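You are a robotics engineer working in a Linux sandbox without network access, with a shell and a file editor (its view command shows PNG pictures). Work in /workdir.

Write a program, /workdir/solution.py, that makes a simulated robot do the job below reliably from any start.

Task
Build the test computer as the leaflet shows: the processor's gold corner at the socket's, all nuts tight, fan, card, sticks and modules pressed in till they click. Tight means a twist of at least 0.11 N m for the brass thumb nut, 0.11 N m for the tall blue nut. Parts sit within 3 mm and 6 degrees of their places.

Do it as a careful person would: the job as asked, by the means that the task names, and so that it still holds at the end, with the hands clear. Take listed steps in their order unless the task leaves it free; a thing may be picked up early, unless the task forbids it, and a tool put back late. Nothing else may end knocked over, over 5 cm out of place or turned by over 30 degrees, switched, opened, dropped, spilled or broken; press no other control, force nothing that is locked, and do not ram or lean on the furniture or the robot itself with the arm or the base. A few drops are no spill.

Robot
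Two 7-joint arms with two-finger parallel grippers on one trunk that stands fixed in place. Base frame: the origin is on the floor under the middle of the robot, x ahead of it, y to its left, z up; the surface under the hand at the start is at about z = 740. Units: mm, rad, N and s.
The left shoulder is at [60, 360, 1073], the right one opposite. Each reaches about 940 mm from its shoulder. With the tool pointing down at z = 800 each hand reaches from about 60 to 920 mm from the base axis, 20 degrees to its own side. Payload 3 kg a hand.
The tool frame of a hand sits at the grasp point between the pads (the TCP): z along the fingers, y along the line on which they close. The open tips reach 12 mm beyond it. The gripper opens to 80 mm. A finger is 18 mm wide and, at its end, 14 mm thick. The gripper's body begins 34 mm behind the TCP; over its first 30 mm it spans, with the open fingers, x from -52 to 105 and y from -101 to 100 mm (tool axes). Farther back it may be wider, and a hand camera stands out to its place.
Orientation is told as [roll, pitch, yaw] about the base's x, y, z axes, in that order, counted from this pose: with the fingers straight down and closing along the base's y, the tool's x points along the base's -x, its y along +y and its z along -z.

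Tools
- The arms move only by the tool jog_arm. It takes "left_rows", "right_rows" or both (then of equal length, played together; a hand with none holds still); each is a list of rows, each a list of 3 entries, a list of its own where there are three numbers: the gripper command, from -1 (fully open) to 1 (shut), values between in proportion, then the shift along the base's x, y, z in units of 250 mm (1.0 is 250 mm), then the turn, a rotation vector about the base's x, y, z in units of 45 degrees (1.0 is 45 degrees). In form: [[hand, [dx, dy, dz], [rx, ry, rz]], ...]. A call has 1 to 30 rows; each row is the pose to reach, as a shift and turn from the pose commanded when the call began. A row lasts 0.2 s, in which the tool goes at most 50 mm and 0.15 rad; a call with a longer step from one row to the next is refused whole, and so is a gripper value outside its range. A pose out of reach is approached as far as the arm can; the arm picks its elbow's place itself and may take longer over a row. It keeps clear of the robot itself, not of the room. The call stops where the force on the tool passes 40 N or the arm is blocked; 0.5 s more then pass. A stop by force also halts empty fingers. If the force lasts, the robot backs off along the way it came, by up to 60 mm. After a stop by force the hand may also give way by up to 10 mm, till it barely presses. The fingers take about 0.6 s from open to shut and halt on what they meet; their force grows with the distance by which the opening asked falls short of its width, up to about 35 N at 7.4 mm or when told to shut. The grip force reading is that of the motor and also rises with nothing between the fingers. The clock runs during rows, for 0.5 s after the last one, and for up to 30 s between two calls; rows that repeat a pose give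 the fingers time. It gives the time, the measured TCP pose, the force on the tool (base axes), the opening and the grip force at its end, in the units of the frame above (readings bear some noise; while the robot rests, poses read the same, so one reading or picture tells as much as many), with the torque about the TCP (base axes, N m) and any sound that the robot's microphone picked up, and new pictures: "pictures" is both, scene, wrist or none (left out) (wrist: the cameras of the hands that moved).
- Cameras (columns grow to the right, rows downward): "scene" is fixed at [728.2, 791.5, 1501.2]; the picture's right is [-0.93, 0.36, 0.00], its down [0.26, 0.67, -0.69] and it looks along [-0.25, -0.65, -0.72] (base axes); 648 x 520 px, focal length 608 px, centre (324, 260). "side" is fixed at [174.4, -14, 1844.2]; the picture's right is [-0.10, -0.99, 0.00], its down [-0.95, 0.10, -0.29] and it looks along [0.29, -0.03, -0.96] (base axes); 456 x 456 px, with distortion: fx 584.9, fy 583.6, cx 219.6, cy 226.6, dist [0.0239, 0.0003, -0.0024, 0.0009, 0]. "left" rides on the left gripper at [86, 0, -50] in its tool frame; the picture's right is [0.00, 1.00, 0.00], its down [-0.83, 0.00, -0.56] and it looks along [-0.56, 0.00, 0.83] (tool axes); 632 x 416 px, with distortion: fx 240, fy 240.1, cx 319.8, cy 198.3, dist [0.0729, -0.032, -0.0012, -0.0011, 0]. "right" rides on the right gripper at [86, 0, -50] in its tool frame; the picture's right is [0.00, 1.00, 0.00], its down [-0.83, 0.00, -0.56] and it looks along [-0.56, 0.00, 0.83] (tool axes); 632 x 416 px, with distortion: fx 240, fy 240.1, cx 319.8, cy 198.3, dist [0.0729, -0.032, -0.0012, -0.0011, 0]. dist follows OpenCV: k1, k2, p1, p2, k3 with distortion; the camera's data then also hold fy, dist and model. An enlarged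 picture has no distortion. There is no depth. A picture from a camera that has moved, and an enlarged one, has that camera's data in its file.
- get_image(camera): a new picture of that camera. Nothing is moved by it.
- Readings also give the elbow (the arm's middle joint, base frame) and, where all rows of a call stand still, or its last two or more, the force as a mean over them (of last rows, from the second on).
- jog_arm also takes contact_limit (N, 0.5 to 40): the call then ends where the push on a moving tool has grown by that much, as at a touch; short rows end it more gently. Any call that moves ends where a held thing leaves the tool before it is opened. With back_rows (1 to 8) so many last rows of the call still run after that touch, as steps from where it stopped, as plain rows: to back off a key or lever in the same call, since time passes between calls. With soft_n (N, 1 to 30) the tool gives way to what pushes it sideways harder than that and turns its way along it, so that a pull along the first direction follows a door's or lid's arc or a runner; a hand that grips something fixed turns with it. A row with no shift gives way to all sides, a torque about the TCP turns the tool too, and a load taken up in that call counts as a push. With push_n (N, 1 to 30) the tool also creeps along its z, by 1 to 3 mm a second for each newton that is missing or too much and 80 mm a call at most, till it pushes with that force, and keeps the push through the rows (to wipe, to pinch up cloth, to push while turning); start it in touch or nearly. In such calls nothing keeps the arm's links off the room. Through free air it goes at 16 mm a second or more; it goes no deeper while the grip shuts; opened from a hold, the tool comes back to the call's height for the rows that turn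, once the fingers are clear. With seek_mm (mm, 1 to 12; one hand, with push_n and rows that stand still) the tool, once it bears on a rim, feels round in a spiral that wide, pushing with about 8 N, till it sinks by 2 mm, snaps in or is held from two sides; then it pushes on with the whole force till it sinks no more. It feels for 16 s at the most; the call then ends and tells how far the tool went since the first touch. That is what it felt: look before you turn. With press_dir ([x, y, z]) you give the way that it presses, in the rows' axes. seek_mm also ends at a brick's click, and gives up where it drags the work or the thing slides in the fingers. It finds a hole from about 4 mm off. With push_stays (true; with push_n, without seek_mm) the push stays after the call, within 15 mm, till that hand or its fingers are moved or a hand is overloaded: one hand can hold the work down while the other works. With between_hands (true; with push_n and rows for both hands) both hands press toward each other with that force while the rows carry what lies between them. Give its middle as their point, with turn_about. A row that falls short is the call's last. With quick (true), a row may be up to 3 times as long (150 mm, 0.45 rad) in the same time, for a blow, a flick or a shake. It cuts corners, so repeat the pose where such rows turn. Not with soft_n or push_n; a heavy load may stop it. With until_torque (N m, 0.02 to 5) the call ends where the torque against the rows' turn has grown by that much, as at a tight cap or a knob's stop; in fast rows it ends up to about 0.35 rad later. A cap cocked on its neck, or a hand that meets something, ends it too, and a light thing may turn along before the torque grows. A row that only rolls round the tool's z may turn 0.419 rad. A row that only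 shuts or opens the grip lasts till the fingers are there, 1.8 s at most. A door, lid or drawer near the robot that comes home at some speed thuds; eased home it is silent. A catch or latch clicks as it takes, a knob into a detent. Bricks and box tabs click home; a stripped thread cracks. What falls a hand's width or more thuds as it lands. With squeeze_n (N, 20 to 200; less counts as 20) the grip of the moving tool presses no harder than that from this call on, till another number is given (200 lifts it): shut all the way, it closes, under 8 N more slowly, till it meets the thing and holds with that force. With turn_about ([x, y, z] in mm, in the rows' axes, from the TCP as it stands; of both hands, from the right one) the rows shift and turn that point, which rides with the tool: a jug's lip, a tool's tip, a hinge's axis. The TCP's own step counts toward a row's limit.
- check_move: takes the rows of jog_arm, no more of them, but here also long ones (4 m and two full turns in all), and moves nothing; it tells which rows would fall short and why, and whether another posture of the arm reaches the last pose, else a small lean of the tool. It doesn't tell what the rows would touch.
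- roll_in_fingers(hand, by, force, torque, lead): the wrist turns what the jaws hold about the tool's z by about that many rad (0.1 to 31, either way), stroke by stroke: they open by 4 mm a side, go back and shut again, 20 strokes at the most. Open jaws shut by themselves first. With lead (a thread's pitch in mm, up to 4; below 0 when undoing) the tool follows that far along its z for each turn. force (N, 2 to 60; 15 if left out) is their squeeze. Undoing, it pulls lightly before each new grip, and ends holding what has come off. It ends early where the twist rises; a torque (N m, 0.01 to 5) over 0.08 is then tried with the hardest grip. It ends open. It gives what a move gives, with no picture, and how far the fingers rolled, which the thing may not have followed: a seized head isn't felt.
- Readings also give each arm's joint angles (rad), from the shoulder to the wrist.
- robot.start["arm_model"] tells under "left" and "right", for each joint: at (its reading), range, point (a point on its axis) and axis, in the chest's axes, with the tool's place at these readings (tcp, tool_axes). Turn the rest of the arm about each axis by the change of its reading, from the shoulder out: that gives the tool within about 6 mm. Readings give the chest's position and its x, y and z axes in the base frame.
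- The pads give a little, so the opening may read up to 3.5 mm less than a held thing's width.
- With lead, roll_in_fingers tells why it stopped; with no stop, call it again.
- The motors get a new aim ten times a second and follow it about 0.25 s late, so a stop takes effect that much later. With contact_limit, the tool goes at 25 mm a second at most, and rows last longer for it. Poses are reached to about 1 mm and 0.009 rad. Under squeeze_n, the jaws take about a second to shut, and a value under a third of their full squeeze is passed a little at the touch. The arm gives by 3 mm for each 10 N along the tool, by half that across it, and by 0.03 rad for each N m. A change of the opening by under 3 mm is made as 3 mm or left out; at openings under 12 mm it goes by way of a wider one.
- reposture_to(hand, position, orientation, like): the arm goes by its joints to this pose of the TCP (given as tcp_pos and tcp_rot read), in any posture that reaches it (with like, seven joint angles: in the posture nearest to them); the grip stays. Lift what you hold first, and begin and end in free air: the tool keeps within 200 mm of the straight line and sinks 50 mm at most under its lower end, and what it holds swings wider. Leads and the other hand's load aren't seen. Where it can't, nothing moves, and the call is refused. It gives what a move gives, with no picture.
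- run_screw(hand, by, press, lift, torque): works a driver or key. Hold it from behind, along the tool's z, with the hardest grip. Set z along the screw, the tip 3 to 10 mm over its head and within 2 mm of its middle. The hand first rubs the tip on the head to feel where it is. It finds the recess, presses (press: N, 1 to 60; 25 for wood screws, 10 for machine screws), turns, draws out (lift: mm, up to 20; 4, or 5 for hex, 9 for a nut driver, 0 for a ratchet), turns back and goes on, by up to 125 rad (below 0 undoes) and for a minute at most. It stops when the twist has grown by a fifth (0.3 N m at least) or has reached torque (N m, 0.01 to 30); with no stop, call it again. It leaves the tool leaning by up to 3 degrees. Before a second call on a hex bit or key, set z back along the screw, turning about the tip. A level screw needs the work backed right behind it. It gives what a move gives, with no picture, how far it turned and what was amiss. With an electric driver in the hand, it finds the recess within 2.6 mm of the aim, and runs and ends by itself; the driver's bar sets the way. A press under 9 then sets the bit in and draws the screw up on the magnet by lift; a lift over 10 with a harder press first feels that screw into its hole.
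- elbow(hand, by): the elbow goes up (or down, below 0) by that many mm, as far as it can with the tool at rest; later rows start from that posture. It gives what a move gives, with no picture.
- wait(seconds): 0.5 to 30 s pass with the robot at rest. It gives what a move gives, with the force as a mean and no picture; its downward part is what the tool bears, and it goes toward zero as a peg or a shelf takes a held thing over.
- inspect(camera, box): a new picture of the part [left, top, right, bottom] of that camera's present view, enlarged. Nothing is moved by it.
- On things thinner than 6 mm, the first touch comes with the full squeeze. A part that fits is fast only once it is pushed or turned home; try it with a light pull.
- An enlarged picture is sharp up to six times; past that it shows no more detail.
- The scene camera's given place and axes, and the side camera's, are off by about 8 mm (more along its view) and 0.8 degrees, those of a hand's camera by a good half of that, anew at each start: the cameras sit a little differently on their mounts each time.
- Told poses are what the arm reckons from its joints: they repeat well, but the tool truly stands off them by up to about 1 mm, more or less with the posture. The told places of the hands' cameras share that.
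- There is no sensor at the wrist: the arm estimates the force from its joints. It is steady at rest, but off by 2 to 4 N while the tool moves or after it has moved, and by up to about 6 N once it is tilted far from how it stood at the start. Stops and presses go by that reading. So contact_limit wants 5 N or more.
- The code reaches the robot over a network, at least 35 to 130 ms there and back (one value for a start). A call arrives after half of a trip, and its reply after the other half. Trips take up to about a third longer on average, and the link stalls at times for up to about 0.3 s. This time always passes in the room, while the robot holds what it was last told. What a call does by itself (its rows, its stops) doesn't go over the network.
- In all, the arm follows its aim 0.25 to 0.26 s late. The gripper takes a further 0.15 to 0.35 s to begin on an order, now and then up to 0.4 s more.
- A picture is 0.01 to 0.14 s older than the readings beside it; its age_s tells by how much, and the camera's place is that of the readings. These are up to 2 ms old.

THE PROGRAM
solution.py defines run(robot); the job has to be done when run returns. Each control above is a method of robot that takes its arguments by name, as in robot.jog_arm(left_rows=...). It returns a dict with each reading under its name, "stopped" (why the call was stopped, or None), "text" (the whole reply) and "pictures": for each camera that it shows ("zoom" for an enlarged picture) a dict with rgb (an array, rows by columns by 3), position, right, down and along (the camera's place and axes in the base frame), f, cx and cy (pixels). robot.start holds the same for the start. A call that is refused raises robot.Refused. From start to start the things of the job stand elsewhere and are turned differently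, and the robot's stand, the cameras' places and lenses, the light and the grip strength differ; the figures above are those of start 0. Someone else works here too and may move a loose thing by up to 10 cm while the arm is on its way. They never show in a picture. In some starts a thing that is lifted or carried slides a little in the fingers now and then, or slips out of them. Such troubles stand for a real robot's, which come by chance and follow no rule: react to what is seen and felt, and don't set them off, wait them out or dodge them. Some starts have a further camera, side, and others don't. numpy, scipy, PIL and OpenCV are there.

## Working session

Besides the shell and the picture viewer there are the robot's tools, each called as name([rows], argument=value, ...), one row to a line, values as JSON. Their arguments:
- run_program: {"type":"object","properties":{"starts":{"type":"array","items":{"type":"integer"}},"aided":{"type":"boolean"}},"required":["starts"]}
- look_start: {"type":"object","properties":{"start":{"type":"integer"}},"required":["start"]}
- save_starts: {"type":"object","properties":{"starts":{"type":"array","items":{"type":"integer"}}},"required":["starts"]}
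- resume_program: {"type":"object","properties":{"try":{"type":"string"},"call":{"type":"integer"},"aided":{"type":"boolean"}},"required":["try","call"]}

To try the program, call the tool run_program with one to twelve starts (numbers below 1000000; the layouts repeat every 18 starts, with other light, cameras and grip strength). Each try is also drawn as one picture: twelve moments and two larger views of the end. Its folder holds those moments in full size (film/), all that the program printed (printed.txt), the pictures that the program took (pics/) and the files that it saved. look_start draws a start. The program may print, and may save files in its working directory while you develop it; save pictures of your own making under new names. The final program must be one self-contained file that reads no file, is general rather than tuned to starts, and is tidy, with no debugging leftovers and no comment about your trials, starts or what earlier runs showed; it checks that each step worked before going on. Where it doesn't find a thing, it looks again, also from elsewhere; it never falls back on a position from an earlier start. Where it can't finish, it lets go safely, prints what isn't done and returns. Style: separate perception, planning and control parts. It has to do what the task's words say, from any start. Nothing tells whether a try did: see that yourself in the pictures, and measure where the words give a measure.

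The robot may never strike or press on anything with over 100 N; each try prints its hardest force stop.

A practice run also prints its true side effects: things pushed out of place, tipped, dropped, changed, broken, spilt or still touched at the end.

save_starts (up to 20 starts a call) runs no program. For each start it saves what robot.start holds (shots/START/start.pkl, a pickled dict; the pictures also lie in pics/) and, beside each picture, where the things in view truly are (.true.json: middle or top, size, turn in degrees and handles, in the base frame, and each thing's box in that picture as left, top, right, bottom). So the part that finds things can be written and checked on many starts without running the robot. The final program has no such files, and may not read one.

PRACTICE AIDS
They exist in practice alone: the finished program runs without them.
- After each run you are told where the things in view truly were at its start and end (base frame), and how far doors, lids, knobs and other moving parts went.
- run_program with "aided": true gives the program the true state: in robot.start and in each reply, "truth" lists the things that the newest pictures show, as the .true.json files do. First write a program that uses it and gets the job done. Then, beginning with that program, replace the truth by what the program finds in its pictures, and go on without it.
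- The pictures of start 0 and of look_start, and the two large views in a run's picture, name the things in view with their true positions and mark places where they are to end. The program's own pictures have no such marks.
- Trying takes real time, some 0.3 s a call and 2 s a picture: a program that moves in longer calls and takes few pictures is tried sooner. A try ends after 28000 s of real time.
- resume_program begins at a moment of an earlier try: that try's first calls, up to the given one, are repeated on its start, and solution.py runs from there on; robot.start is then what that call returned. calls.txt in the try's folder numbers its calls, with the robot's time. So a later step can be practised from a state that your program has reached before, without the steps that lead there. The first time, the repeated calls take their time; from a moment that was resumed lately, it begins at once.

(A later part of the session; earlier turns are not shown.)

run_program(starts=[215,216,217,218,219,220,221,222,223,224,225,226])

```text
start 215: the program ran to its end; ended at 1490 s after 736 calls; force stops 0; side effects: none; picture: runs/037_start215/film.png
truly, at the start (base frame, mm): small mainboard middle [617.0, 428.0, 768.0], turned 145.0 degrees; orange board spacer middle [642.0, 190.0, 747.0], turned -166.0 degrees; orange board spacer middle [476.0, 325.0, 747.0], turned 133.0 degrees; orange board spacer middle [552.0, 347.0, 747.0], turned 119.0 degrees; orange board spacer middle [559.0, 169.0, 747.0], turned -64.0 degrees; small processor middle [623.0, -160.0, 757.0], turned -90.0 degrees; heat sink middle [521.0, -254.0, 755.0], turned 100.0 degrees; brass thumb nut middle [499.0, 208.0, 747.0], turned 101.0 degrees; brass thumb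 nut middle [490.0, 87.0, 747.0], turned 169.0 degrees; brass thumb nut middle [495.0, -54.0, 747.0], turned -23.0 degrees; brass thumb nut middle [554.0, 93.0, 747.0], turned -55.0 degrees; tall blue nut middle [547.0, -29.0, 749.0], turned 113.0 degrees; tall blue nut middle [496.0, -149.0, 749.0], turned -131.0 degrees; white sink fan middle [612.0, -265.0, 752.0], turned -87.0 degrees; blue memory stick middle [767.0, -285.0, 762.0], turned -90.0 degrees; blue memory stick middle [725.0, -285.0, 762.0], turned -90.0 degrees
truly, at the end (base frame, mm): small mainboard middle [673.0, 27.0, 797.0], turned -91.0 degrees; orange board spacer middle [750.0, 122.0, 775.0], turned -92.0 degrees; orange board spacer middle [596.0, -67.0, 775.0], turned 57.0 degrees; orange board spacer middle [599.0, 125.0, 775.0], turned 164.0 degrees; orange board spacer middle [747.0, -70.0, 775.0], turned -170.0 degrees; small processor middle [673.0, 9.0, 790.0], turned -91.0 degrees; heat sink middle [672.0, 9.0, 808.0], turned 89.0 degrees; brass thumb nut middle [599.0, 125.0, 791.0], turned 42.0 degrees; brass thumb nut middle [747.0, -70.0, 791.0], turned 82.0 degrees; brass thumb nut middle [751.0, 122.0, 791.0], turned 27.0 degrees; brass thumb nut middle [595.0, -67.0, 791.0], turned -155.0 degrees; tall blue nut middle [674.0, 59.0, 817.0], turned 12.0 degrees; tall blue nut middle [672.0, -41.0, 817.0], turned -70.0 degrees; white sink fan middle [672.0, 9.0, 827.0], turned -1.0 degrees; blue memory stick middle [627.0, 10.0, 803.0], turned -91.0 degrees; blue memory stick middle [719.0, 8.0, 803.0], turned -91.0 degrees
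The computer is built.

start 216: the program ran to its end; ended at 1643 s after 881 calls; force stops 0; side effects: none; picture: runs/037_start216/film.png
truly, at the start (base frame, mm): small mainboard middle [594.0, 415.0, 769.0], turned 40.0 degrees; orange board spacer middle [519.0, 255.0, 747.0], turned 14.0 degrees; orange board spacer middle [687.0, 189.0, 747.0], turned -91.0 degrees; orange board spacer middle [483.0, 198.0, 747.0], turned 45.0 degrees; small processor middle [573.0, -160.0, 757.0], turned -90.0 degrees; heat sink middle [474.0, -277.0, 755.0], turned -102.0 degrees; brass thumb nut middle [549.0, 182.0, 747.0], turned 173.0 degrees; brass thumb nut middle [439.0, 43.0, 747.0], turned -76.0 degrees; brass thumb nut middle [458.0, 105.0, 747.0], turned 125.0 degrees; brass thumb nut middle [499.0, 10.0, 747.0], turned 23.0 degrees; tall blue nut middle [430.0, -81.0, 749.0], turned -16.0 degrees; tall blue nut middle [448.0, -34.0, 749.0], turned -148.0 degrees; white sink fan middle [564.0, -283.0, 752.0], turned 117.0 degrees; blue memory stick middle [717.0, -285.0, 762.0], turned -90.0 degrees; blue memory stick middle [675.0, -285.0, 762.0], turned -90.0 degrees; green network card middle [675.0, -152.0, 776.0], turned -90.0 degrees
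truly, at the end (base frame, mm): small mainboard middle [625.0, 30.0, 797.0], turned -90.0 degrees; orange board spacer middle [700.0, -66.0, 775.0], turned -110.0 degrees; orange board spacer middle [547.0, -66.0, 775.0], turned -161.0 degrees; orange board spacer middle [549.0, 125.0, 775.0], turned 167.0 degrees; orange board spacer middle [701.0, 124.0, 775.0], turned 61.0 degrees; small processor middle [624.0, 11.0, 790.0], turned -90.0 degrees; heat sink middle [625.0, 11.0, 808.0], turned -90.0 degrees; brass thumb nut middle [701.0, 125.0, 791.0], turned -150.0 degrees; brass thumb nut middle [700.0, -67.0, 791.0], turned 178.0 degrees; brass thumb nut middle [548.0, -67.0, 791.0], turned 30.0 degrees; brass thumb nut middle [549.0, 125.0, 791.0], turned -87.0 degrees; tall blue nut middle [624.0, -38.0, 817.0], turned -75.0 degrees; tall blue nut middle [625.0, 62.0, 817.0], turned -10.0 degrees; white sink fan middle [625.0, 11.0, 827.0], turned -180.0 degrees; blue memory stick middle [578.0, 12.0, 803.0], turned -90.0 degrees; blue memory stick middle [670.0, 11.0, 803.0], turned -90.0 degrees
Trouble: the fingers did not get the spacer.
Trouble: no spacer is to be seen.
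Trouble: the brass nut slipped out of the fingers.
Trouble: the yellow module has slid too far to be handed over.
The computer is built.

start 217: the program ran to its end; ended at 1484 s after 753 calls; force stops 0; side effects: none; picture: runs/037_start217/film.png
truly, at the start (base frame, mm): small mainboard middle [542.0, 294.0, 772.0], turned 114.0 degrees; orange board spacer middle [570.0, 160.0, 747.0], turned 84.0 degrees; orange board spacer middle [439.0, 121.0, 747.0], turned 81.0 degrees; small processor middle [573.0, -210.0, 757.0], turned -90.0 degrees; heat sink middle [548.0, -500.0, 755.0], turned 69.0 degrees; brass thumb nut middle [447.0, 271.0, 747.0], turned 149.0 degrees; brass thumb nut middle [469.0, 164.0, 747.0], turned -169.0 degrees; brass thumb nut middle [464.0, 20.0, 747.0], turned 5.0 degrees; brass thumb nut middle [506.0, 41.0, 747.0], turned -32.0 degrees; tall blue nut middle [466.0, -64.0, 755.0], turned -110.0 degrees; tall blue nut middle [462.0, -150.0, 749.0], turned 85.0 degrees; white sink fan middle [572.0, -297.0, 752.0], turned -81.0 degrees; blue memory stick middle [717.0, -335.0, 762.0], turned -90.0 degrees; blue memory stick middle [675.0, -335.0, 762.0], turned -90.0 degrees; green network card middle [675.0, -202.0, 776.0], turned -90.0 degrees; yellow power module middle [623.0, -370.0, 764.0], turned -90.0 degrees
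truly, at the end (base frame, mm): small mainboard middle [623.0, -19.0, 797.0], turned -90.0 degrees; orange board spacer middle [699.0, 77.0, 775.0], turned 128.0 degrees; orange board spacer middle [547.0, -115.0, 775.0], turned 142.0 degrees; orange board spacer middle [699.0, -116.0, 775.0], turned -10.0 degrees; orange board spacer middle [546.0, 77.0, 775.0], turned 143.0 degrees; small processor middle [624.0, -38.0, 790.0], turned -90.0 degrees; heat sink middle [624.0, -38.0, 808.0], turned -90.0 degrees; brass thumb nut middle [547.0, -115.0, 791.0], turned 59.0 degrees; brass thumb nut middle [547.0, 77.0, 791.0], turned 135.0 degrees; brass thumb nut middle [699.0, 77.0, 791.0], turned 89.0 degrees; brass thumb nut middle [699.0, -115.0, 791.0], turned 3.0 degrees; tall blue nut middle [623.0, 13.0, 817.0], turned -89.0 degrees; tall blue nut middle [623.0, -87.0, 817.0], turned 38.0 degrees; white sink fan middle [624.0, -38.0, 827.0], turned 0.0 degrees; blue memory stick middle [577.0, -37.0, 803.0], turned -90.0 degrees; blue memory stick middle [669.0, -37.0, 803.0], turned -90.0 degrees
The computer is built.

start 218: the program ran to its end; ended at 1547 s after 763 calls; force stops 0; side effects: none; picture: runs/037_start218/film.png
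truly, at the start (base frame, mm): small mainboard middle [699.0, 326.0, 770.0], turned -81.0 degrees; orange board spacer middle [495.0, 168.0, 747.0], turned -155.0 degrees; orange board spacer middle [468.0, 384.0, 747.0], turned 166.0 degrees; orange board spacer middle [430.0, 31.0, 747.0], turned 138.0 degrees; orange board spacer middle [515.0, 222.0, 747.0], turned -162.0 degrees; small processor middle [574.0, -211.0, 757.0], turned -85.0 degrees; heat sink middle [464.0, -296.0, 755.0], turned 179.0 degrees; brass thumb nut middle [559.0, 161.0, 747.0], turned -106.0 degrees; brass thumb nut middle [485.0, 51.0, 747.0], turned -118.0 degrees; brass thumb nut middle [428.0, -22.0, 747.0], turned -108.0 degrees; brass thumb nut middle [484.0, 102.0, 747.0], turned -95.0 degrees; tall blue nut middle [499.0, -122.0, 749.0], turned -102.0 degrees; tall blue nut middle [482.0, -179.0, 749.0], turned 131.0 degrees; white sink fan middle [571.0, -314.0, 752.0], turned -86.0 degrees; blue memory stick middle [717.0, -335.0, 762.0], turned -90.0 degrees; blue memory stick middle [675.0, -335.0, 762.0], turned -90.0 degrees
truly, at the end (base frame, mm): small mainboard middle [625.0, -22.0, 797.0], turned -90.0 degrees; orange board spacer middle [700.0, -118.0, 775.0], turned 115.0 degrees; orange board spacer middle [549.0, -118.0, 775.0], turned 76.0 degrees; orange board spacer middle [701.0, 74.0, 775.0], turned -162.0 degrees; orange board spacer middle [549.0, 75.0, 775.0], turned 167.0 degrees; small processor middle [625.0, -41.0, 790.0], turned -90.0 degrees; heat sink middle [626.0, -41.0, 808.0], turned -90.0 degrees; brass thumb nut middle [549.0, -117.0, 791.0], turned -143.0 degrees; brass thumb nut middle [549.0, 75.0, 791.0], turned 157.0 degrees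; brass thumb nut middle [701.0, 74.0, 791.0], turned -123.0 degrees; brass thumb nut middle [701.0, -118.0, 791.0], turned 174.0 degrees; tall blue nut middle [625.0, -90.0, 817.0], turned 39.0 degrees; tall blue nut middle [625.0, 10.0, 817.0], turned -74.0 degrees; white sink fan middle [626.0, -41.0, 827.0], turned 0.0 degrees; blue memory stick middle [579.0, -40.0, 803.0], turned -90.0 degrees; blue memory stick middle [671.0, -40.0, 803.0], turned -90.0 degrees
The computer is built.

start 219: the program ran to its end; ended at 1575 s after 807 calls; force stops 0; side effects: none; picture: runs/037_start219/film.png
truly, at the start (base frame, mm): small mainboard middle [484.0, 242.0, 771.0], turned -10.0 degrees; orange board spacer middle [677.0, 195.0, 747.0], turned 171.0 degrees; orange board spacer middle [553.0, 365.0, 747.0], turned -87.0 degrees; orange board spacer middle [407.0, 341.0, 747.0], turned -119.0 degrees; small processor middle [523.0, -210.0, 757.0], turned -90.0 degrees; heat sink middle [417.0, -283.0, 755.0], turned -41.0 degrees; brass thumb nut middle [443.0, 108.0, 747.0], turned -78.0 degrees; brass thumb nut middle [457.0, 69.0, 747.0], turned -96.0 degrees; brass thumb nut middle [409.0, 60.0, 747.0], turned -56.0 degrees; brass thumb nut middle [455.0, -9.0, 747.0], turned 113.0 degrees; tall blue nut middle [448.0, -56.0, 755.0], turned -68.0 degrees; tall blue nut middle [422.0, -146.0, 749.0], turned 171.0 degrees; white sink fan middle [520.0, -300.0, 752.0], turned -90.0 degrees; blue memory stick middle [667.0, -335.0, 762.0], turned -90.0 degrees; blue memory stick middle [625.0, -335.0, 762.0], turned -90.0 degrees; green network card middle [625.0, -202.0, 776.0], turned -90.0 degrees
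truly, at the end (base frame, mm): small mainboard middle [573.0, -21.0, 797.0], turned -91.0 degrees; orange board spacer middle [495.0, -115.0, 775.0], turned 123.0 degrees; orange board spacer middle [650.0, 73.0, 775.0], turned 3.0 degrees; orange board spacer middle [648.0, -118.0, 775.0], turned 107.0 degrees; orange board spacer middle [498.0, 76.0, 775.0], turned -179.0 degrees; small processor middle [573.0, -39.0, 790.0], turned -91.0 degrees; heat sink middle [573.0, -39.0, 808.0], turned 89.0 degrees; brass thumb nut middle [650.0, 74.0, 791.0], turned -167.0 degrees; brass thumb nut middle [498.0, 76.0, 791.0], turned 161.0 degrees; brass thumb nut middle [647.0, -118.0, 791.0], turned 173.0 degrees; brass thumb nut middle [495.0, -116.0, 791.0], turned 141.0 degrees; tall blue nut middle [573.0, 11.0, 817.0], turned -143.0 degrees; tall blue nut middle [572.0, -89.0, 817.0], turned -53.0 degrees; white sink fan middle [573.0, -39.0, 827.0], turned -1.0 degrees; blue memory stick middle [619.0, -40.0, 803.0], turned -91.0 degrees; blue memory stick middle [527.0, -39.0, 803.0], turned -91.0 degrees
Trouble: the fingers did not get the spacer.
The computer is built.

start 220: the program ran to its end; ended at 1498 s after 780 calls; force stops 0; side effects: none; picture: runs/037_start220/film.png
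truly, at the start (base frame, mm): small mainboard middle [658.0, 381.0, 772.0], turned 160.0 degrees; orange board spacer middle [674.0, 184.0, 747.0], turned 101.0 degrees; orange board spacer middle [560.0, 169.0, 747.0], turned 20.0 degrees; orange board spacer middle [482.0, 265.0, 747.0], turned -75.0 degrees; orange board spacer middle [807.0, 385.0, 747.0], turned -117.0 degrees; small processor middle [623.0, -160.0, 757.0], turned -90.0 degrees; heat sink middle [513.0, -330.0, 755.0], turned 109.0 degrees; brass thumb nut middle [601.0, 200.0, 747.0], turned -174.0 degrees; brass thumb nut middle [511.0, 39.0, 747.0], turned -104.0 degrees; brass thumb nut middle [499.0, 175.0, 747.0], turned -56.0 degrees; brass thumb nut middle [560.0, 98.0, 747.0], turned -101.0 degrees; tall blue nut middle [466.0, 41.0, 749.0], turned 121.0 degrees; tall blue nut middle [524.0, -103.0, 749.0], turned -9.0 degrees; white sink fan middle [622.0, -226.0, 752.0], turned -98.0 degrees; blue memory stick middle [767.0, -285.0, 762.0], turned -90.0 degrees; blue memory stick middle [725.0, -285.0, 762.0], turned -90.0 degrees
truly, at the end (base frame, mm): small mainboard middle [673.0, 32.0, 797.0], turned -90.0 degrees; orange board spacer middle [597.0, -64.0, 775.0], turned 86.0 degrees; orange board spacer middle [749.0, -65.0, 775.0], turned -40.0 degrees; orange board spacer middle [598.0, 127.0, 775.0], turned -107.0 degrees; orange board spacer middle [749.0, 127.0, 775.0], turned -70.0 degrees; small processor middle [673.0, 13.0, 790.0], turned -90.0 degrees; heat sink middle [674.0, 14.0, 808.0], turned 90.0 degrees; brass thumb nut middle [750.0, 127.0, 791.0], turned 173.0 degrees; brass thumb nut middle [749.0, -65.0, 791.0], turned -114.0 degrees; brass thumb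 nut middle [598.0, 127.0, 791.0], turned -64.0 degrees; brass thumb nut middle [597.0, -65.0, 791.0], turned 129.0 degrees; tall blue nut middle [673.0, -36.0, 817.0], turned 96.0 degrees; tall blue nut middle [674.0, 64.0, 817.0], turned 34.0 degrees; white sink fan middle [674.0, 14.0, 827.0], turned 0.0 degrees; blue memory stick middle [627.0, 14.0, 803.0], turned -90.0 degrees; blue memory stick middle [719.0, 13.0, 803.0], turned -90.0 degrees
Trouble: the network card is not in its place.
Trouble: the fingers met something at the network card.
The computer is built.

start 221: the program ran to its end; ended at 1722 s after 908 calls; force stops 0; side effects: none; picture: runs/037_start221/film.png
truly, at the start (base frame, mm): small mainboard middle [582.0, 303.0, 768.0], turned -161.0 degrees; orange board spacer middle [637.0, 204.0, 747.0], turned -93.0 degrees; orange board spacer middle [557.0, 412.0, 747.0], turned -145.0 degrees; orange board spacer middle [524.0, 385.0, 747.0], turned 165.0 degrees; orange board spacer middle [610.0, 451.0, 747.0], turned -9.0 degrees; small processor middle [623.0, -160.0, 757.0], turned -90.0 degrees; heat sink middle [510.0, -237.0, 755.0], turned 11.0 degrees; brass thumb nut middle [471.0, 164.0, 747.0], turned 177.0 degrees; brass thumb nut middle [466.0, 128.0, 747.0], turned -54.0 degrees; brass thumb nut middle [519.0, 82.0, 747.0], turned 77.0 degrees; brass thumb nut middle [535.0, 15.0, 747.0], turned -90.0 degrees; tall blue nut middle [502.0, -46.0, 749.0], turned 39.0 degrees; tall blue nut middle [510.0, -99.0, 749.0], turned 34.0 degrees; white sink fan middle [620.0, -250.0, 752.0], turned -90.0 degrees; blue memory stick middle [767.0, -285.0, 762.0], turned -90.0 degrees; blue memory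 stick middle [725.0, -285.0, 762.0], turned -90.0 degrees
truly, at the end (base frame, mm): small mainboard middle [674.0, 34.0, 797.0], turned -91.0 degrees; orange board spacer middle [751.0, 128.0, 775.0], turned -64.0 degrees; orange board spacer middle [599.0, 130.0, 775.0], turned 158.0 degrees; orange board spacer middle [597.0, -62.0, 775.0], turned 151.0 degrees; orange board spacer middle [749.0, -64.0, 775.0], turned 170.0 degrees; small processor middle [675.0, 15.0, 790.0], turned -91.0 degrees; heat sink middle [674.0, 15.0, 808.0], turned 89.0 degrees; brass thumb nut middle [599.0, 130.0, 791.0], turned 111.0 degrees; brass thumb nut middle [597.0, -62.0, 791.0], turned -102.0 degrees; brass thumb nut middle [749.0, -64.0, 791.0], turned 64.0 degrees; brass thumb nut middle [751.0, 128.0, 791.0], turned -11.0 degrees; tall blue nut middle [675.0, 66.0, 817.0], turned 30.0 degrees; tall blue nut middle [673.0, -34.0, 817.0], turned 29.0 degrees; white sink fan middle [674.0, 15.0, 827.0], turned 0.0 degrees; blue memory stick middle [628.0, 16.0, 803.0], turned -91.0 degrees; blue memory stick middle [720.0, 15.0, 803.0], turned -91.0 degrees
Trouble: the fingers did not get the spacer.
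Trouble: the red module is not in its place.
The computer is built.

start 222: the program ran to its end; ended at 1460 s after 746 calls; force stops 0; side effects: none; picture: runs/037_start222/film.png
truly, at the start (base frame, mm): small mainboard middle [454.0, 246.0, 765.0], turned 89.0 degrees; orange board spacer middle [568.0, 76.0, 747.0], turned 127.0 degrees; orange board spacer middle [404.0, 114.0, 747.0], turned 77.0 degrees; orange board spacer middle [669.0, 200.0, 747.0], turned -137.0 degrees; orange board spacer middle [383.0, 6.0, 747.0], turned -43.0 degrees; small processor middle [523.0, -260.0, 757.0], turned -90.0 degrees; heat sink middle [408.0, -328.0, 755.0], turned 125.0 degrees; brass thumb nut middle [504.0, 94.0, 747.0], turned 163.0 degrees; brass thumb nut middle [457.0, 48.0, 747.0], turned -26.0 degrees; brass thumb nut middle [446.0, -36.0, 747.0], turned -86.0 degrees; brass thumb nut middle [415.0, 43.0, 747.0], turned -1.0 degrees; tall blue nut middle [451.0, -181.0, 749.0], turned -45.0 degrees; tall blue nut middle [365.0, -121.0, 749.0], turned 76.0 degrees; white sink fan middle [524.0, -376.0, 752.0], turned -93.0 degrees; blue memory stick middle [667.0, -385.0, 762.0], turned -90.0 degrees; blue memory stick middle [625.0, -385.0, 762.0], turned -90.0 degrees
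truly, at the end (base frame, mm): small mainboard middle [571.0, -68.0, 797.0], turned -90.0 degrees; orange board spacer middle [647.0, -165.0, 775.0], turned 51.0 degrees; orange board spacer middle [496.0, 27.0, 775.0], turned 65.0 degrees; orange board spacer middle [647.0, 27.0, 775.0], turned -121.0 degrees; orange board spacer middle [496.0, -165.0, 775.0], turned -29.0 degrees; small processor middle [570.0, -87.0, 790.0], turned -90.0 degrees; heat sink middle [571.0, -87.0, 808.0], turned -90.0 degrees; brass thumb nut middle [648.0, 27.0, 791.0], turned 153.0 degrees; brass thumb nut middle [647.0, -165.0, 791.0], turned -154.0 degrees; brass thumb nut middle [495.0, -165.0, 791.0], turned -34.0 degrees; brass thumb nut middle [496.0, 27.0, 791.0], turned -51.0 degrees; tall blue nut middle [571.0, -136.0, 817.0], turned 28.0 degrees; tall blue nut middle [571.0, -36.0, 817.0], turned 20.0 degrees; white sink fan middle [571.0, -87.0, 827.0], turned -90.0 degrees; blue memory stick middle [617.0, -87.0, 803.0], turned -90.0 degrees; blue memory stick middle [525.0, -86.0, 803.0], turned -90.0 degrees
The computer is built.

start 223: the program ran to its end; ended at 1537 s after 778 calls; force stops 0; side effects: none; picture: runs/037_start223/film.png
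truly, at the start (base frame, mm): small mainboard middle [517.0, 313.0, 768.0], turned -110.0 degrees; orange board spacer middle [399.0, 89.0, 747.0], turned -153.0 degrees; orange board spacer middle [693.0, 225.0, 747.0], turned -109.0 degrees; orange board spacer middle [546.0, 96.0, 747.0], turned -30.0 degrees; small processor middle [529.0, -259.0, 757.0], turned -84.0 degrees; heat sink middle [411.0, -292.0, 755.0], turned -85.0 degrees; brass thumb nut middle [389.0, -23.0, 747.0], turned 42.0 degrees; brass thumb nut middle [392.0, 24.0, 747.0], turned -103.0 degrees; brass thumb nut middle [449.0, 28.0, 747.0], turned -25.0 degrees; brass thumb nut middle [417.0, -86.0, 747.0], turned -72.0 degrees; tall blue nut middle [462.0, -149.0, 749.0], turned 35.0 degrees; tall blue nut middle [404.0, -156.0, 749.0], turned 90.0 degrees; white sink fan middle [495.0, -367.0, 752.0], turned 77.0 degrees; blue memory stick middle [667.0, -385.0, 762.0], turned -90.0 degrees; blue memory stick middle [625.0, -385.0, 762.0], turned -90.0 degrees; green network card middle [625.0, -252.0, 776.0], turned -90.0 degrees
truly, at the end (base frame, mm): small mainboard middle [573.0, -72.0, 797.0], turned -91.0 degrees; orange board spacer middle [498.0, 26.0, 775.0], turned -164.0 degrees; orange board spacer middle [649.0, 23.0, 775.0], turned -51.0 degrees; orange board spacer middle [496.0, -168.0, 775.0], turned 159.0 degrees; orange board spacer middle [648.0, -169.0, 775.0], turned -105.0 degrees; small processor middle [572.0, -90.0, 790.0], turned -90.0 degrees; heat sink middle [573.0, -90.0, 808.0], turned 89.0 degrees; brass thumb nut middle [496.0, -167.0, 791.0], turned 17.0 degrees; brass thumb nut middle [498.0, 25.0, 791.0], turned -160.0 degrees; brass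 thumb nut middle [648.0, -168.0, 791.0], turned -141.0 degrees; brass thumb nut middle [650.0, 24.0, 791.0], turned -4.0 degrees; tall blue nut middle [573.0, -40.0, 817.0], turned 18.0 degrees; tall blue nut middle [572.0, -140.0, 817.0], turned 19.0 degrees; white sink fan middle [573.0, -90.0, 827.0], turned 179.0 degrees; blue memory stick middle [619.0, -91.0, 803.0], turned -91.0 degrees; blue memory stick middle [527.0, -90.0, 803.0], turned -91.0 degrees
Trouble: the spacer is not where it was.
The computer is built.

start 224: the program ran to its end; ended at 1601 s after 852 calls; force stops 0; side effects: pc pillar0 on the floor; picture: runs/037_start224/film.png
truly, at the start (base frame, mm): small mainboard middle [738.0, 298.0, 772.0], turned 93.0 degrees; orange board spacer middle [593.0, 97.0, 747.0], turned 107.0 degrees; orange board spacer middle [541.0, 351.0, 747.0], turned -45.0 degrees; orange board spacer middle [549.0, -62.0, 747.0], turned 50.0 degrees; small processor middle [674.0, -213.0, 757.0], turned -89.0 degrees; heat sink middle [574.0, -272.0, 755.0], turned 89.0 degrees; brass thumb nut middle [567.0, 227.0, 747.0], turned 164.0 degrees; brass thumb nut middle [524.0, 73.0, 747.0], turned -57.0 degrees; brass thumb nut middle [582.0, -121.0, 747.0], turned -98.0 degrees; brass thumb nut middle [599.0, -71.0, 747.0], turned 38.0 degrees; tall blue nut middle [538.0, -131.0, 749.0], turned -118.0 degrees; tall blue nut middle [598.0, -181.0, 749.0], turned 18.0 degrees; white sink fan middle [665.0, -310.0, 752.0], turned -88.0 degrees; blue memory stick middle [817.0, -335.0, 762.0], turned -90.0 degrees; blue memory stick middle [775.0, -335.0, 762.0], turned -90.0 degrees; green network card middle [775.0, -202.0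, 776.0], turned -90.0 degrees
truly, at the end (base frame, mm): small mainboard middle [725.0, -23.0, 797.0], turned -90.0 degrees; orange board spacer middle [648.0, -117.0, 775.0], turned 41.0 degrees; orange board spacer middle [800.0, -118.0, 775.0], turned -14.0 degrees; orange board spacer middle [649.0, 74.0, 775.0], turned -74.0 degrees; orange board spacer middle [801.0, 74.0, 775.0], turned 158.0 degrees; small processor middle [725.0, -41.0, 790.0], turned -90.0 degrees; heat sink middle [725.0, -41.0, 808.0], turned 90.0 degrees; brass thumb nut middle [648.0, -118.0, 791.0], turned 109.0 degrees; brass thumb nut middle [800.0, -118.0, 791.0], turned -152.0 degrees; brass thumb nut middle [649.0, 74.0, 791.0], turned -76.0 degrees; brass thumb nut middle [801.0, 74.0, 791.0], turned 7.0 degrees; tall blue nut middle [17.0, 523.0, 8.0], turned 61.0 degrees; tall blue nut middle [725.0, 9.0, 817.0], turned 50.0 degrees; white sink fan middle [665.0, -310.0, 752.0], turned -88.0 degrees; blue memory stick middle [817.0, -335.0, 762.0], turned -90.0 degrees; blue memory stick middle [775.0, -335.0, 762.0], turned -90.0 degrees
Trouble: the blue nut slipped out of the fingers.
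Trouble: no blue nut is to be seen.
Trouble: no blue nut is to be seen.
Trouble: no blue nut is to be seen.
Trouble: no blue nut is to be seen.
Trouble: no blue nut is to be seen.
Trouble: no blue nut is to be seen.
Trouble: no blue nut is to be seen.
Trouble: no blue nut is to be seen.
Trouble: no blue nut is to be seen.
Trouble: no blue nut is to be seen.
Trouble: no blue nut is to be seen.
Stopped: the blue nut does not get to its place.
Not done: blue nut, fan, memory stick, memory stick, network card, red module, purple module, yellow module

start 225: the program ran to its end; ended at 1677 s after 822 calls; force stops 0; side effects: none; picture: runs/037_start225/film.png
truly, at the start (base frame, mm): small mainboard middle [581.0, 295.0, 772.0], turned -154.0 degrees; orange board spacer middle [520.0, 211.0, 747.0], turned 23.0 degrees; orange board spacer middle [459.0, 115.0, 747.0], turned 20.0 degrees; orange board spacer middle [525.0, 176.0, 747.0], turned 105.0 degrees; orange board spacer middle [534.0, 126.0, 747.0], turned 18.0 degrees; small processor middle [575.0, -260.0, 757.0], turned -88.0 degrees; heat sink middle [468.0, -356.0, 755.0], turned 79.0 degrees; brass thumb nut middle [480.0, 39.0, 747.0], turned -42.0 degrees; brass thumb nut middle [471.0, -85.0, 747.0], turned -22.0 degrees; brass thumb nut middle [526.0, 83.0, 747.0], turned -105.0 degrees; brass thumb nut middle [494.0, -26.0, 747.0], turned -169.0 degrees; tall blue nut middle [460.0, -129.0, 749.0], turned 179.0 degrees; tall blue nut middle [474.0, -216.0, 749.0], turned -159.0 degrees; white sink fan middle [571.0, -326.0, 752.0], turned -93.0 degrees; blue memory stick middle [717.0, -385.0, 762.0], turned -90.0 degrees; blue memory stick middle [675.0, -385.0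, 762.0], turned -90.0 degrees
truly, at the end (base frame, mm): small mainboard middle [623.0, -72.0, 797.0], turned -91.0 degrees; orange board spacer middle [546.0, -166.0, 775.0], turned -9.0 degrees; orange board spacer middle [698.0, -169.0, 775.0], turned -71.0 degrees; orange board spacer middle [548.0, 26.0, 775.0], turned 29.0 degrees; orange board spacer middle [700.0, 23.0, 775.0], turned 2.0 degrees; small processor middle [622.0, -90.0, 790.0], turned -91.0 degrees; heat sink middle [623.0, -91.0, 808.0], turned 89.0 degrees; brass thumb nut middle [697.0, -169.0, 791.0], turned -142.0 degrees; brass thumb nut middle [546.0, -167.0, 791.0], turned -7.0 degrees; brass thumb nut middle [700.0, 23.0, 791.0], turned -96.0 degrees; brass thumb nut middle [548.0, 25.0, 791.0], turned 82.0 degrees; tall blue nut middle [623.0, -40.0, 817.0], turned 38.0 degrees; tall blue nut middle [622.0, -140.0, 817.0], turned 55.0 degrees; white sink fan middle [623.0, -91.0, 827.0], turned -1.0 degrees; blue memory stick middle [576.0, -90.0, 803.0], turned -91.0 degrees; blue memory stick middle [668.0, -91.0, 803.0], turned -91.0 degrees
Trouble: the fingers did not get the yellow module.
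The computer is built.

start 226: the program ran to its end; ended at 1588 s after 733 calls; force stops 0; side effects: none; picture: runs/037_start226/film.png
truly, at the start (base frame, mm): small mainboard middle [740.0, 210.0, 772.0], turned -2.0 degrees; orange board spacer middle [597.0, 26.0, 747.0], turned 100.0 degrees; orange board spacer middle [626.0, 264.0, 747.0], turned -132.0 degrees; orange board spacer middle [611.0, 70.0, 747.0], turned -154.0 degrees; orange board spacer middle [553.0, -62.0, 747.0], turned 94.0 degrees; small processor middle [673.0, -310.0, 757.0], turned -90.0 degrees; heat sink middle [558.0, -427.0, 755.0], turned 90.0 degrees; brass thumb nut middle [683.0, 43.0, 747.0], turned -144.0 degrees; brass thumb nut middle [546.0, -130.0, 747.0], turned 20.0 degrees; brass thumb nut middle [602.0, -32.0, 747.0], turned -5.0 degrees; brass thumb nut middle [590.0, -177.0, 747.0], turned 93.0 degrees; tall blue nut middle [538.0, -187.0, 749.0], turned 66.0 degrees; tall blue nut middle [587.0, -312.0, 749.0], turned -8.0 degrees; white sink fan middle [671.0, -378.0, 752.0], turned -90.0 degrees; blue memory stick middle [817.0, -435.0, 762.0], turned -90.0 degrees; blue memory stick middle [775.0, -435.0, 762.0], turned -90.0 degrees
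truly, at the end (base frame, mm): small mainboard middle [721.0, -120.0, 797.0], turned -90.0 degrees; orange board spacer middle [796.0, -216.0, 775.0], turned 40.0 degrees; orange board spacer middle [645.0, -217.0, 775.0], turned 139.0 degrees; orange board spacer middle [796.0, -25.0, 775.0], turned 130.0 degrees; orange board spacer middle [644.0, -25.0, 775.0], turned 109.0 degrees; small processor middle [720.0, -139.0, 790.0], turned -90.0 degrees; heat sink middle [721.0, -139.0, 808.0], turned 90.0 degrees; brass thumb nut middle [796.0, -24.0, 791.0], turned 107.0 degrees; brass thumb nut middle [644.0, -25.0, 791.0], turned 13.0 degrees; brass thumb nut middle [797.0, -216.0, 791.0], turned -149.0 degrees; brass thumb nut middle [645.0, -217.0, 791.0], turned 126.0 degrees; tall blue nut middle [721.0, -88.0, 817.0], turned 81.0 degrees; tall blue nut middle [721.0, -188.0, 817.0], turned -92.0 degrees; white sink fan middle [721.0, -139.0, 827.0], turned 0.0 degrees; blue memory stick middle [675.0, -139.0, 803.0], turned -90.0 degrees; blue memory stick middle [767.0, -138.0, 803.0], turned -90.0 degrees
The computer is built.
```

```bash
cd /workdir; ls runs/037_start224 runs/037_start224/film; head -c 1200 runs/037_start224/calls.txt; echo; grep -n -i "thud\|left the\|slip" runs/037_start224/calls.txt | cut -c1-400; cat dev/m.py
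```

```text
runs/037_start224:
calls.txt
film
film.png
pics
printed.txt
solution.py

runs/037_start224/film:
00_0s.png
01_48s.png
02_98s.png
03_161s.png
04_237s.png
05_372s.png
06_524s.png
07_779s.png
08_920s.png
09_1137s.png
10_1328s.png
11_1601s.png
1 1.4 s jog_arm
2 3.3 s jog_arm
3 4.5 s wait
4 4.5 s inspect
5 6.3 s jog_arm
6 7.4 s wait
7 7.5 s inspect
8 7.5 s inspect
9 9.0 s jog_arm
10 10.6 s jog_arm
11 11.7 s wait
12 11.8 s inspect
13 13.7 s jog_arm
14 14.9 s wait
15 14.9 s inspect
16 15.0 s inspect
17 16.3 s jog_arm
18 17.4 s wait
19 17.5 s inspect
20 17.6 s inspect
21 19.1 s jog_arm
22 20.2 s wait
23 20.3 s inspect
24 22.4 s jog_arm
25 23.6 s wait
26 23.6 s inspect
27 25.8 s jog_arm
28 28.4 s jog_arm
29 29.5 s wait
30 29.6 s inspect
31 31.2 s inspect
32 31.7 s inspect
33 32.5 s inspect
34 33.1 s inspect
35 33.5 s inspect
36 33.6 s inspect
37 33.9 s inspect
38 34.6 s inspect
39 34.8 s inspect
40 35.0 s inspect
41 35.2 s inspect
42 35.4 s inspect
43 35.6 s inspect
44 35.9 s inspect
45 38.1 s jog_arm
46 39.2 s wait
47 39.3 s inspect
48 41.6 s inspect
49 42.6 s inspect
50 42.8 s inspect
51 43.0 s inspect
52 43.2 s inspect
53 43.5 s inspect
54 43.8 s inspect
55 46.0 s jog_arm
56 48.4 s jog_arm
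57 49.6 s wait
58 49.6 s inspect
59 50.1 s inspect
60 50.6 s inspect
61 50.8 s inspect
62 51.0 s inspect
63 53.3 s jog_arm
64 54.4 s wait
65 54.5 s inspect
66 54.6 s inspect
67 56.0 s jog_arm
68 57.2 s wait
69 57.2 s inspect
70 67.7 s jo
import sys,glob,cv2,numpy as np
run,a,b=sys.argv[1],int(sys.argv[2]),int(sys.argv[3]); cols=int(sys.argv[4]) if len(sys.argv)>4 else 7
F=sorted(glob.glob(f'/workdir/runs/{run}/pics/*.png')+glob.glob(f'/workdir/runs/{run}/pics/*.jpg'))[a:b]
w=1500//cols; h=w*416//632; ims=[]
for i,f in enumerate(F):
    im=cv2.resize(cv2.imread(f),(w,h),interpolation=cv2.INTER_AREA); cv2.putText(im,f'{a+i} '+f.split('/')[-1][:4],(2,12),0,0.42,(0,255,255),1); ims.append(im)
while len(ims)%cols: ims.append(ims[0]*0)
cv2.imwrite('/workdir/v/a.png',np.vstack([np.hstack(ims[i:i+cols]) for i in range(0,len(ims),cols)]))
```

View /workdir/runs/037_start224/film.png

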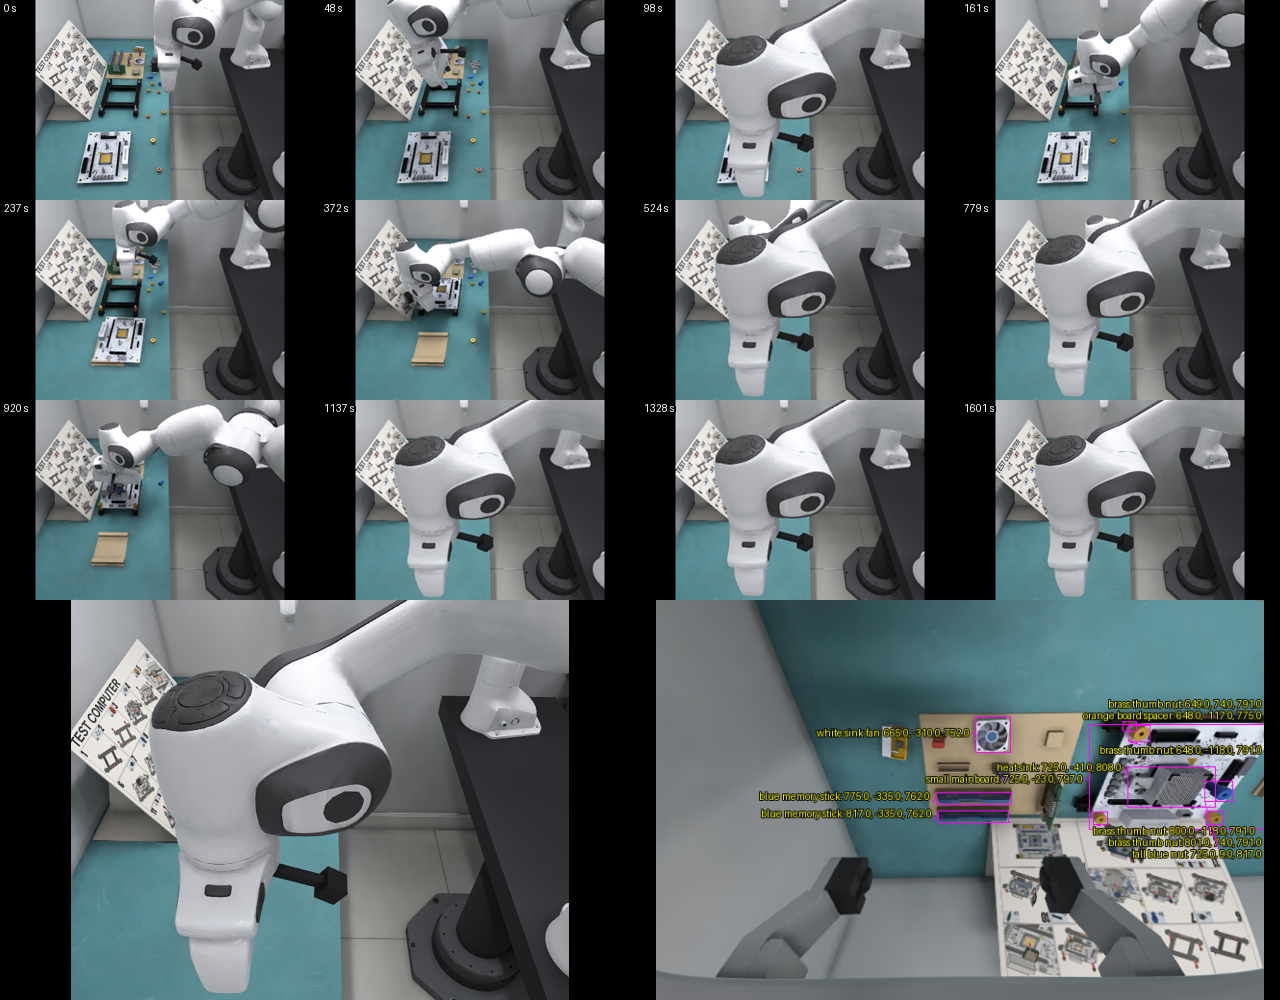

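```bash
cd /workdir; ls runs/037_start224/pics | wc -l; ls runs/037_start224/pics | head -5; awk '$2>950 && $2<1080' runs/037_start224/calls.txt | tr '\n' ';' | sed 's/ s / /g'; echo; awk '$2<960 && $4=="inspect"' runs/037_start224/calls.txt | wc -l; grep -n "def passage" -A62 src/44_plan* src/42_clear*
```

```text
522
000_left.json
000_left.png
000_right.json
000_right.png
000_scene.json
486 953.0 jog_arm;487 962.0 jog_arm;488 969.9 jog_arm;489 977.2 jog_arm;490 978.0 jog_arm;491 978.8 jog_arm;492 979.5 jog_arm;493 980.3 jog_arm;494 981.0 jog_arm;495 982.6 jog_arm;496 984.3 jog_arm;497 985.5 wait;498 985.5 inspect;499 985.8 inspect;500 985.9 inspect;501 1019.8 jog_arm;502 1021.0 wait;503 1021.0 inspect;504 1022.2 jog_arm;505 1024.4 jog_arm;506 1025.9 jog_arm;507 1027.1 wait;508 1027.1 inspect;509 1028.5 jog_arm;510 1032.3 jog_arm;511 1033.4 wait;512 1033.5 inspect;513 1034.7 jog_arm;514 1036.3 jog_arm;515 1038.6 jog_arm;516 1043.6 jog_arm;517 1044.8 wait;518 1044.8 inspect;519 1044.9 inspect;520 1047.7 jog_arm;521 1048.9 wait;522 1048.9 inspect;523 1049.0 inspect;524 1053.8 jog_arm;525 1055.0 wait;526 1055.0 inspect;527 1055.1 inspect;528 1060.1 jog_arm;529 1061.3 wait;530 1061.3 inspect;531 1064.2 jog_arm;532 1065.4 wait;533 1065.4 inspect;534 1068.5 jog_arm;535 1071.2 jog_arm;536 1072.4 wait;537 1072.4 inspect;538 1078.8 jog_arm;
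148
src/44_plan.py:443:    def passage(self, side, joints, start, end, points, loaded):
src/44_plan.py-444-        """A route. Where the arm would fare badly on it, or its posture has drifted, it leads to a
src/44_plan.py-445-        roomy spot first, where the arm takes a fresh posture, and onward from there."""
src/44_plan.py-446-        arm, rate = self.arms[side], functools.partial(self.planner.roughness, side)
src/44_plan.py-447-        stops, posture = self.route(side, start, end, points), arm.posture(end)
src/44_plan.py-448-        roughness, ending = rate(joints, stops)
src/44_plan.py-449-        drifted = abs(ending[2]) > abs(posture[2]) + (1.2 if loaded else 0.6)
src/44_plan.py-450-        near = length((end - start)[:2, 3]) < 40 and length(turn_between(start, end)) < 15
src/44_plan.py-451-        if near or (roughness < 1 and not drifted):
src/44_plan.py-452-            return Passage(stops)
src/44_plan.py-453-        hub = min(self.scene.tray[0, 3] - 30, 600), -30 + 130 * arm.sign, 1010
src/44_plan.py-454-        inward = [self.route(side, start, placed(pose, hub), points) for pose in (arm.levelled(start), start)]
src/44_plan.py-455-        inward = min(inward, key=lambda stops: max(0.9, rate(joints, stops)[0]))
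src/44_plan.py-456-        onward = [self.route(side, placed(pose, hub), end, points) for pose in (arm.levelled(end), end)]
src/44_plan.py-457-        postures = [arm.posture(onward[0][0]), rate(posture, onward[1][::-1])[1]]
src/44_plan.py-458-        rates = [max(0.9, rate(*option)[0]) for option in zip(postures, onward)]
src/44_plan.py-459-        if max(rate(joints, inward)[0], min(rates)) > max(1.0, roughness):
src/44_plan.py-460-            return Passage(stops)
src/44_plan.py-461-        return Passage(inward, postures[np.argmin(rates)], onward[np.argmin(rates)])
src/44_plan.py-462-
src/44_plan.py-463-
src/44_plan.py-464-class Planner:
src/44_plan.py-465-    """Chooses the next transfer, and remembers the poses that did not work out."""
src/44_plan.py-466-
src/44_plan.py-467-    def __init__(self, scene, arms):
src/44_plan.py-468-        self.scene, self.arms = scene, arms
src/44_plan.py-469-        self.fixed = Relief(scene.corner, scene.fixtures)
src/44_plan.py-470-        self.busy_side = 'right'
src/44_plan.py-471-        self.shunned = []
src/44_plan.py-472-
src/44_plan.py-473-    def setting(self, *without, filled=()):
src/44_plan.py-474-        return Setting(self, without, filled)
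src/44_plan.py-475-
src/44_plan.py-476-    def elbow_cost(self, elbow_y):
src/44_plan.py-477-        room = elbow_y - self.scene.tray[1, 3] - BENCH_Y[0]
src/44_plan.py-478-        return max(0.0, 170 - room) / 10 if room > ELBOW_ROOM else np.inf
src/44_plan.py-479-
src/44_plan.py-480-    def strain(self, side, tool):
src/44_plan.py-481-        cost, elbow_y = self.arms[side].strain(tool)
src/44_plan.py-482-        return cost + self.elbow_cost(elbow_y)
src/44_plan.py-483-
src/44_plan.py-484-    def roughness(self, side, joints, stops):
src/44_plan.py-485-        """How badly the arm would fare on a move, where below 1 is well; and its joints at the end."""
src/44_plan.py-486-        arm = self.arms[side]
src/44_plan.py-487-        track = arm.follow(joints, stops)
src/44_plan.py-488-        frames = [arm.forward(joints) for joints in track]
src/44_plan.py-489-        spare = arm.spare(track).min(0)
src/44_plan.py-490-        faults = [(0.45 - spare[[0, 1, 2, 4]].min()) / 0.1, (0.3 - spare.min()) / 0.12,
src/44_plan.py-491-                  np.abs(np.diff(track, axis=0)).max() / 0.35, length((frames[-1][0] - stops[-1])[:3, 3]) / 3,
src/44_plan.py-492-                  min(self.elbow_cost(min(frame[1][3, 1] for frame in frames)) / 4.5, 9.0)]
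src/44_plan.py-493-        return max(faults), track[-1]
src/44_plan.py-494-
src/44_plan.py-495-    def shunning(self, side, tool):
src/44_plan.py-496-        return 6.0 * sum(side == other.side and length((tool - other.tool)[:3, 3]) < 15
src/44_plan.py-497-                         and np.abs(tool - other.tool)[:3, :3].max() < 0.3 for other in self.shunned)
src/44_plan.py-498-
src/44_plan.py-499-    def goal(self, place):
src/44_plan.py-500-        """The pose in which a part may be let go at the latest."""
src/44_plan.py-501-        return shift(z=place.inside - 2) @ self.scene.pose_of(place)
src/44_plan.py-502-
src/44_plan.py-503-    def transfers(self, places):
src/44_plan.py-504-        """Yields what could be done next for these places, the most direct first; not each is a transfer."""
src/44_plan.py-505-        place = max(places, key=self.remoteness)
```

```bash
cd /workdir; python3 dev/m.py 037_start224 154 166 4; grep -n "def laying" -A48 src/44_plan*; grep -n "def route" -A32 src/44_plan*
```

```text
232:    def laying(self, thing, side, hold):
233-        """Where a hand can lay down what it holds, if may be so that either hand can take it again."""
234-        def wish(spot):
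235-            return length(spot - thing.middle) / 200 + sum(
236-                max(0.0, length(spot[:2] - arm.points[0, :2]) - 660) / 20 for arm in self.arms.values())
237-
238-        kind, best = thing.kind, NO_STANCE
239-        rest = kind.resting(righting(hold)[1])
240-        rest = shift(z=max(0.0, 1 - carry(rest @ hold.tool, hold.fingers)[:, 2].min())) @ rest
241-        for rank, pose in enumerate(itertools.islice(self.free_poses(thing, wish, [(0, rest)]), 120)):
242-            stance = self.stance(side, hold, alike(kind, pose) if pose[2, 2] > 0.999 else [pose])
243-            cost = stance.cost + 0.05 * rank
244-            if cost < best.cost:
245-                cost += (20, 4, 0)[len(self.sides_for(kind, self.scene.settled(kind, pose), limit=EASY / 2))]
246-            best = cheapest([best, stance._replace(cost=cost)], best)
247-        return best
248-
249-    def salvage(self, thing):
250-        """A transfer that takes a part out of a cramped or askew pose by any hold, to a free spot."""
251-        overturned = thing.kind in SQUAT and thing.pose[2, 2] < -0.3
252-        options = [(hold.cost + lean_cost(thing.pose @ hold.tool), hold) for hold in rough_holds(thing)]
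253-        options = [(cost if overturned else cost + righting(hold)[0], hold) for cost, hold in options
254-                   if self.relief.headroom(carry(thing.pose @ hold.tool, hold.fingers), 1) > 0.5]
255-        best, layings = NO_TRANSFER, 0
256-        for (cost, hold), side in itertools.product(sorted(options, key=leading), self.arms):
257-            pick = self.stance(side, hold, [thing.pose]) if cost + 3 < best.cost and layings < 6 else NO_STANCE
258-            if cost + pick.cost + 3 < best.cost and hold.fits:
259-                begun, layings = Transfer(cost + pick.cost, thing, hold, pick), layings + 1
260-                best = cheapest([best, self.turned_over(begun) if overturned else self.laid(begun, side, hold)], best)
261-        return best
262-
263-    def laid(self, transfer, side, hold):
264-        """A transfer that is begun, ended on a free spot by the hand with this hold."""
265-        put = self.laying(transfer.thing, side, hold)
266-        return transfer._replace(cost=transfer.cost + put.cost, put=put)
267-
268-    def turned_over(self, transfer):
269-        """A transfer that is begun, ended by the other hand, which takes the part from its top."""
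270-        giving, side = transfer.hold, transfer.pick.side
271-        holds = sorted(rough_holds(Thing(giving.kind, np.eye(4))), key=lambda hold: hold.cost + lean_cost(hold.tool))
272-        takings = itertools.islice((hold for hold in holds if hold.fits and giving.clears(hold)), 8)
273-        handover = min((self.meeting(side, giving, hold) for hold in takings),
274-                       key=lambda option: option.cost + option.hold.cost, default=None)
275-        if handover is None:
276-            return NO_TRANSFER
277-        passed = transfer._replace(cost=transfer.cost + handover.cost, handover=handover)
278-        return self.laid(passed, next(other for other in self.arms if other != side), handover.hold)
279-
280-    def takings(self, kind, pose):
416:    def route(self, side, start, end, points):
417-        """The stops of a move: up as far as the points on the tool need it, across and down.
418-
419-        It may bend away from the leaflet and the walls.
420-        """
421-        routes, (x, y) = [], self.scene.tray[:2, 3]
422-        for rear, right in itertools.product((np.inf, x - 30), (-np.inf, y - 60)):
423-            bends = [placed(pose, (min(pose[0, 3], rear), max(pose[1, 3], right), pose[2, 3]))
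424-                     for pose in (start, end) if pose[0, 3] > rear or pose[1, 3] < right]
425-            if bends or not routes:
426-                routes.append(self.route_through(side, [start, *bends, end], points))
427-        return min(routes, key=lambda route: route[0])[1]
428-
429:    def route_through(self, side, corners, points):
430-        """The cost and the stops of a route that passes over these poses."""
431-        start, end = corners[0], corners[-1]
432-        poses = [start] + [pose for leg in zip(corners, corners[1:]) for pose in self.arms[side].way(*leg, 15)]
433-        shapes = [carry(pose, points) for pose in poses]
434-        floor = TABLE + 70 * (length((end - start)[:2, 3]) > 120)
435-        level = max(pose[2, 3] + max(18 - self.relief.headroom(shape, 11), floor - shape[:, 2].min())
436-                    for pose, shape in zip(poses, shapes))
437-        rooms = [self.relief.wall_room(shape) for shape in shapes]
438-        squeeze = max(0.0, min(25, rooms[0], rooms[-1]) - min(rooms))
439-        stops = [at_height(pose, max(level, pose[2, 3])) for pose in corners]
440-        stops = stops[:1] * 2 * int(level > start[2, 3]) + stops[1:] + [stops[-1], end] * int(level > end[2, 3])
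441-        return level + 30 * len(corners) + 30 * squeeze, [start] + stops
442-
443-    def passage(self, side, joints, start, end, points, loaded):
444-        """A route. Where the arm would fare badly on it, or its posture has drifted, it leads to a
445-        roomy spot first, where the arm takes a fresh posture, and onward from there."""
446-        arm, rate = self.arms[side], functools.partial(self.planner.roughness, side)
447-        stops, posture = self.route(side, start, end, points), arm.posture(end)
448-        roughness, ending = rate(joints, stops)
449-        drifted = abs(ending[2]) > abs(posture[2]) + (1.2 if loaded else 0.6)
450-        near = length((end - start)[:2, 3]) < 40 and length(turn_between(start, end)) < 15
451-        if near or (roughness < 1 and not drifted):
452-            return Passage(stops)
453-        hub = min(self.scene.tray[0, 3] - 30, 600), -30 + 130 * arm.sign, 1010
454-        inward = [self.route(side, start, placed(pose, hub), points) for pose in (arm.levelled(start), start)]
455-        inward = min(inward, key=lambda stops: max(0.9, rate(joints, stops)[0]))
456-        onward = [self.route(side, placed(pose, hub), end, points) for pose in (arm.levelled(end), end)]
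457-        postures = [arm.posture(onward[0][0]), rate(posture, onward[1][::-1])[1]]
458-        rates = [max(0.9, rate(*option)[0]) for option in zip(postures, onward)]
459-        if max(rate(joints, inward)[0], min(rates)) > max(1.0, roughness):
460-            return Passage(stops)
461-        return Passage(inward, postures[np.argmin(rates)], onward[np.argmin(rates)])
```

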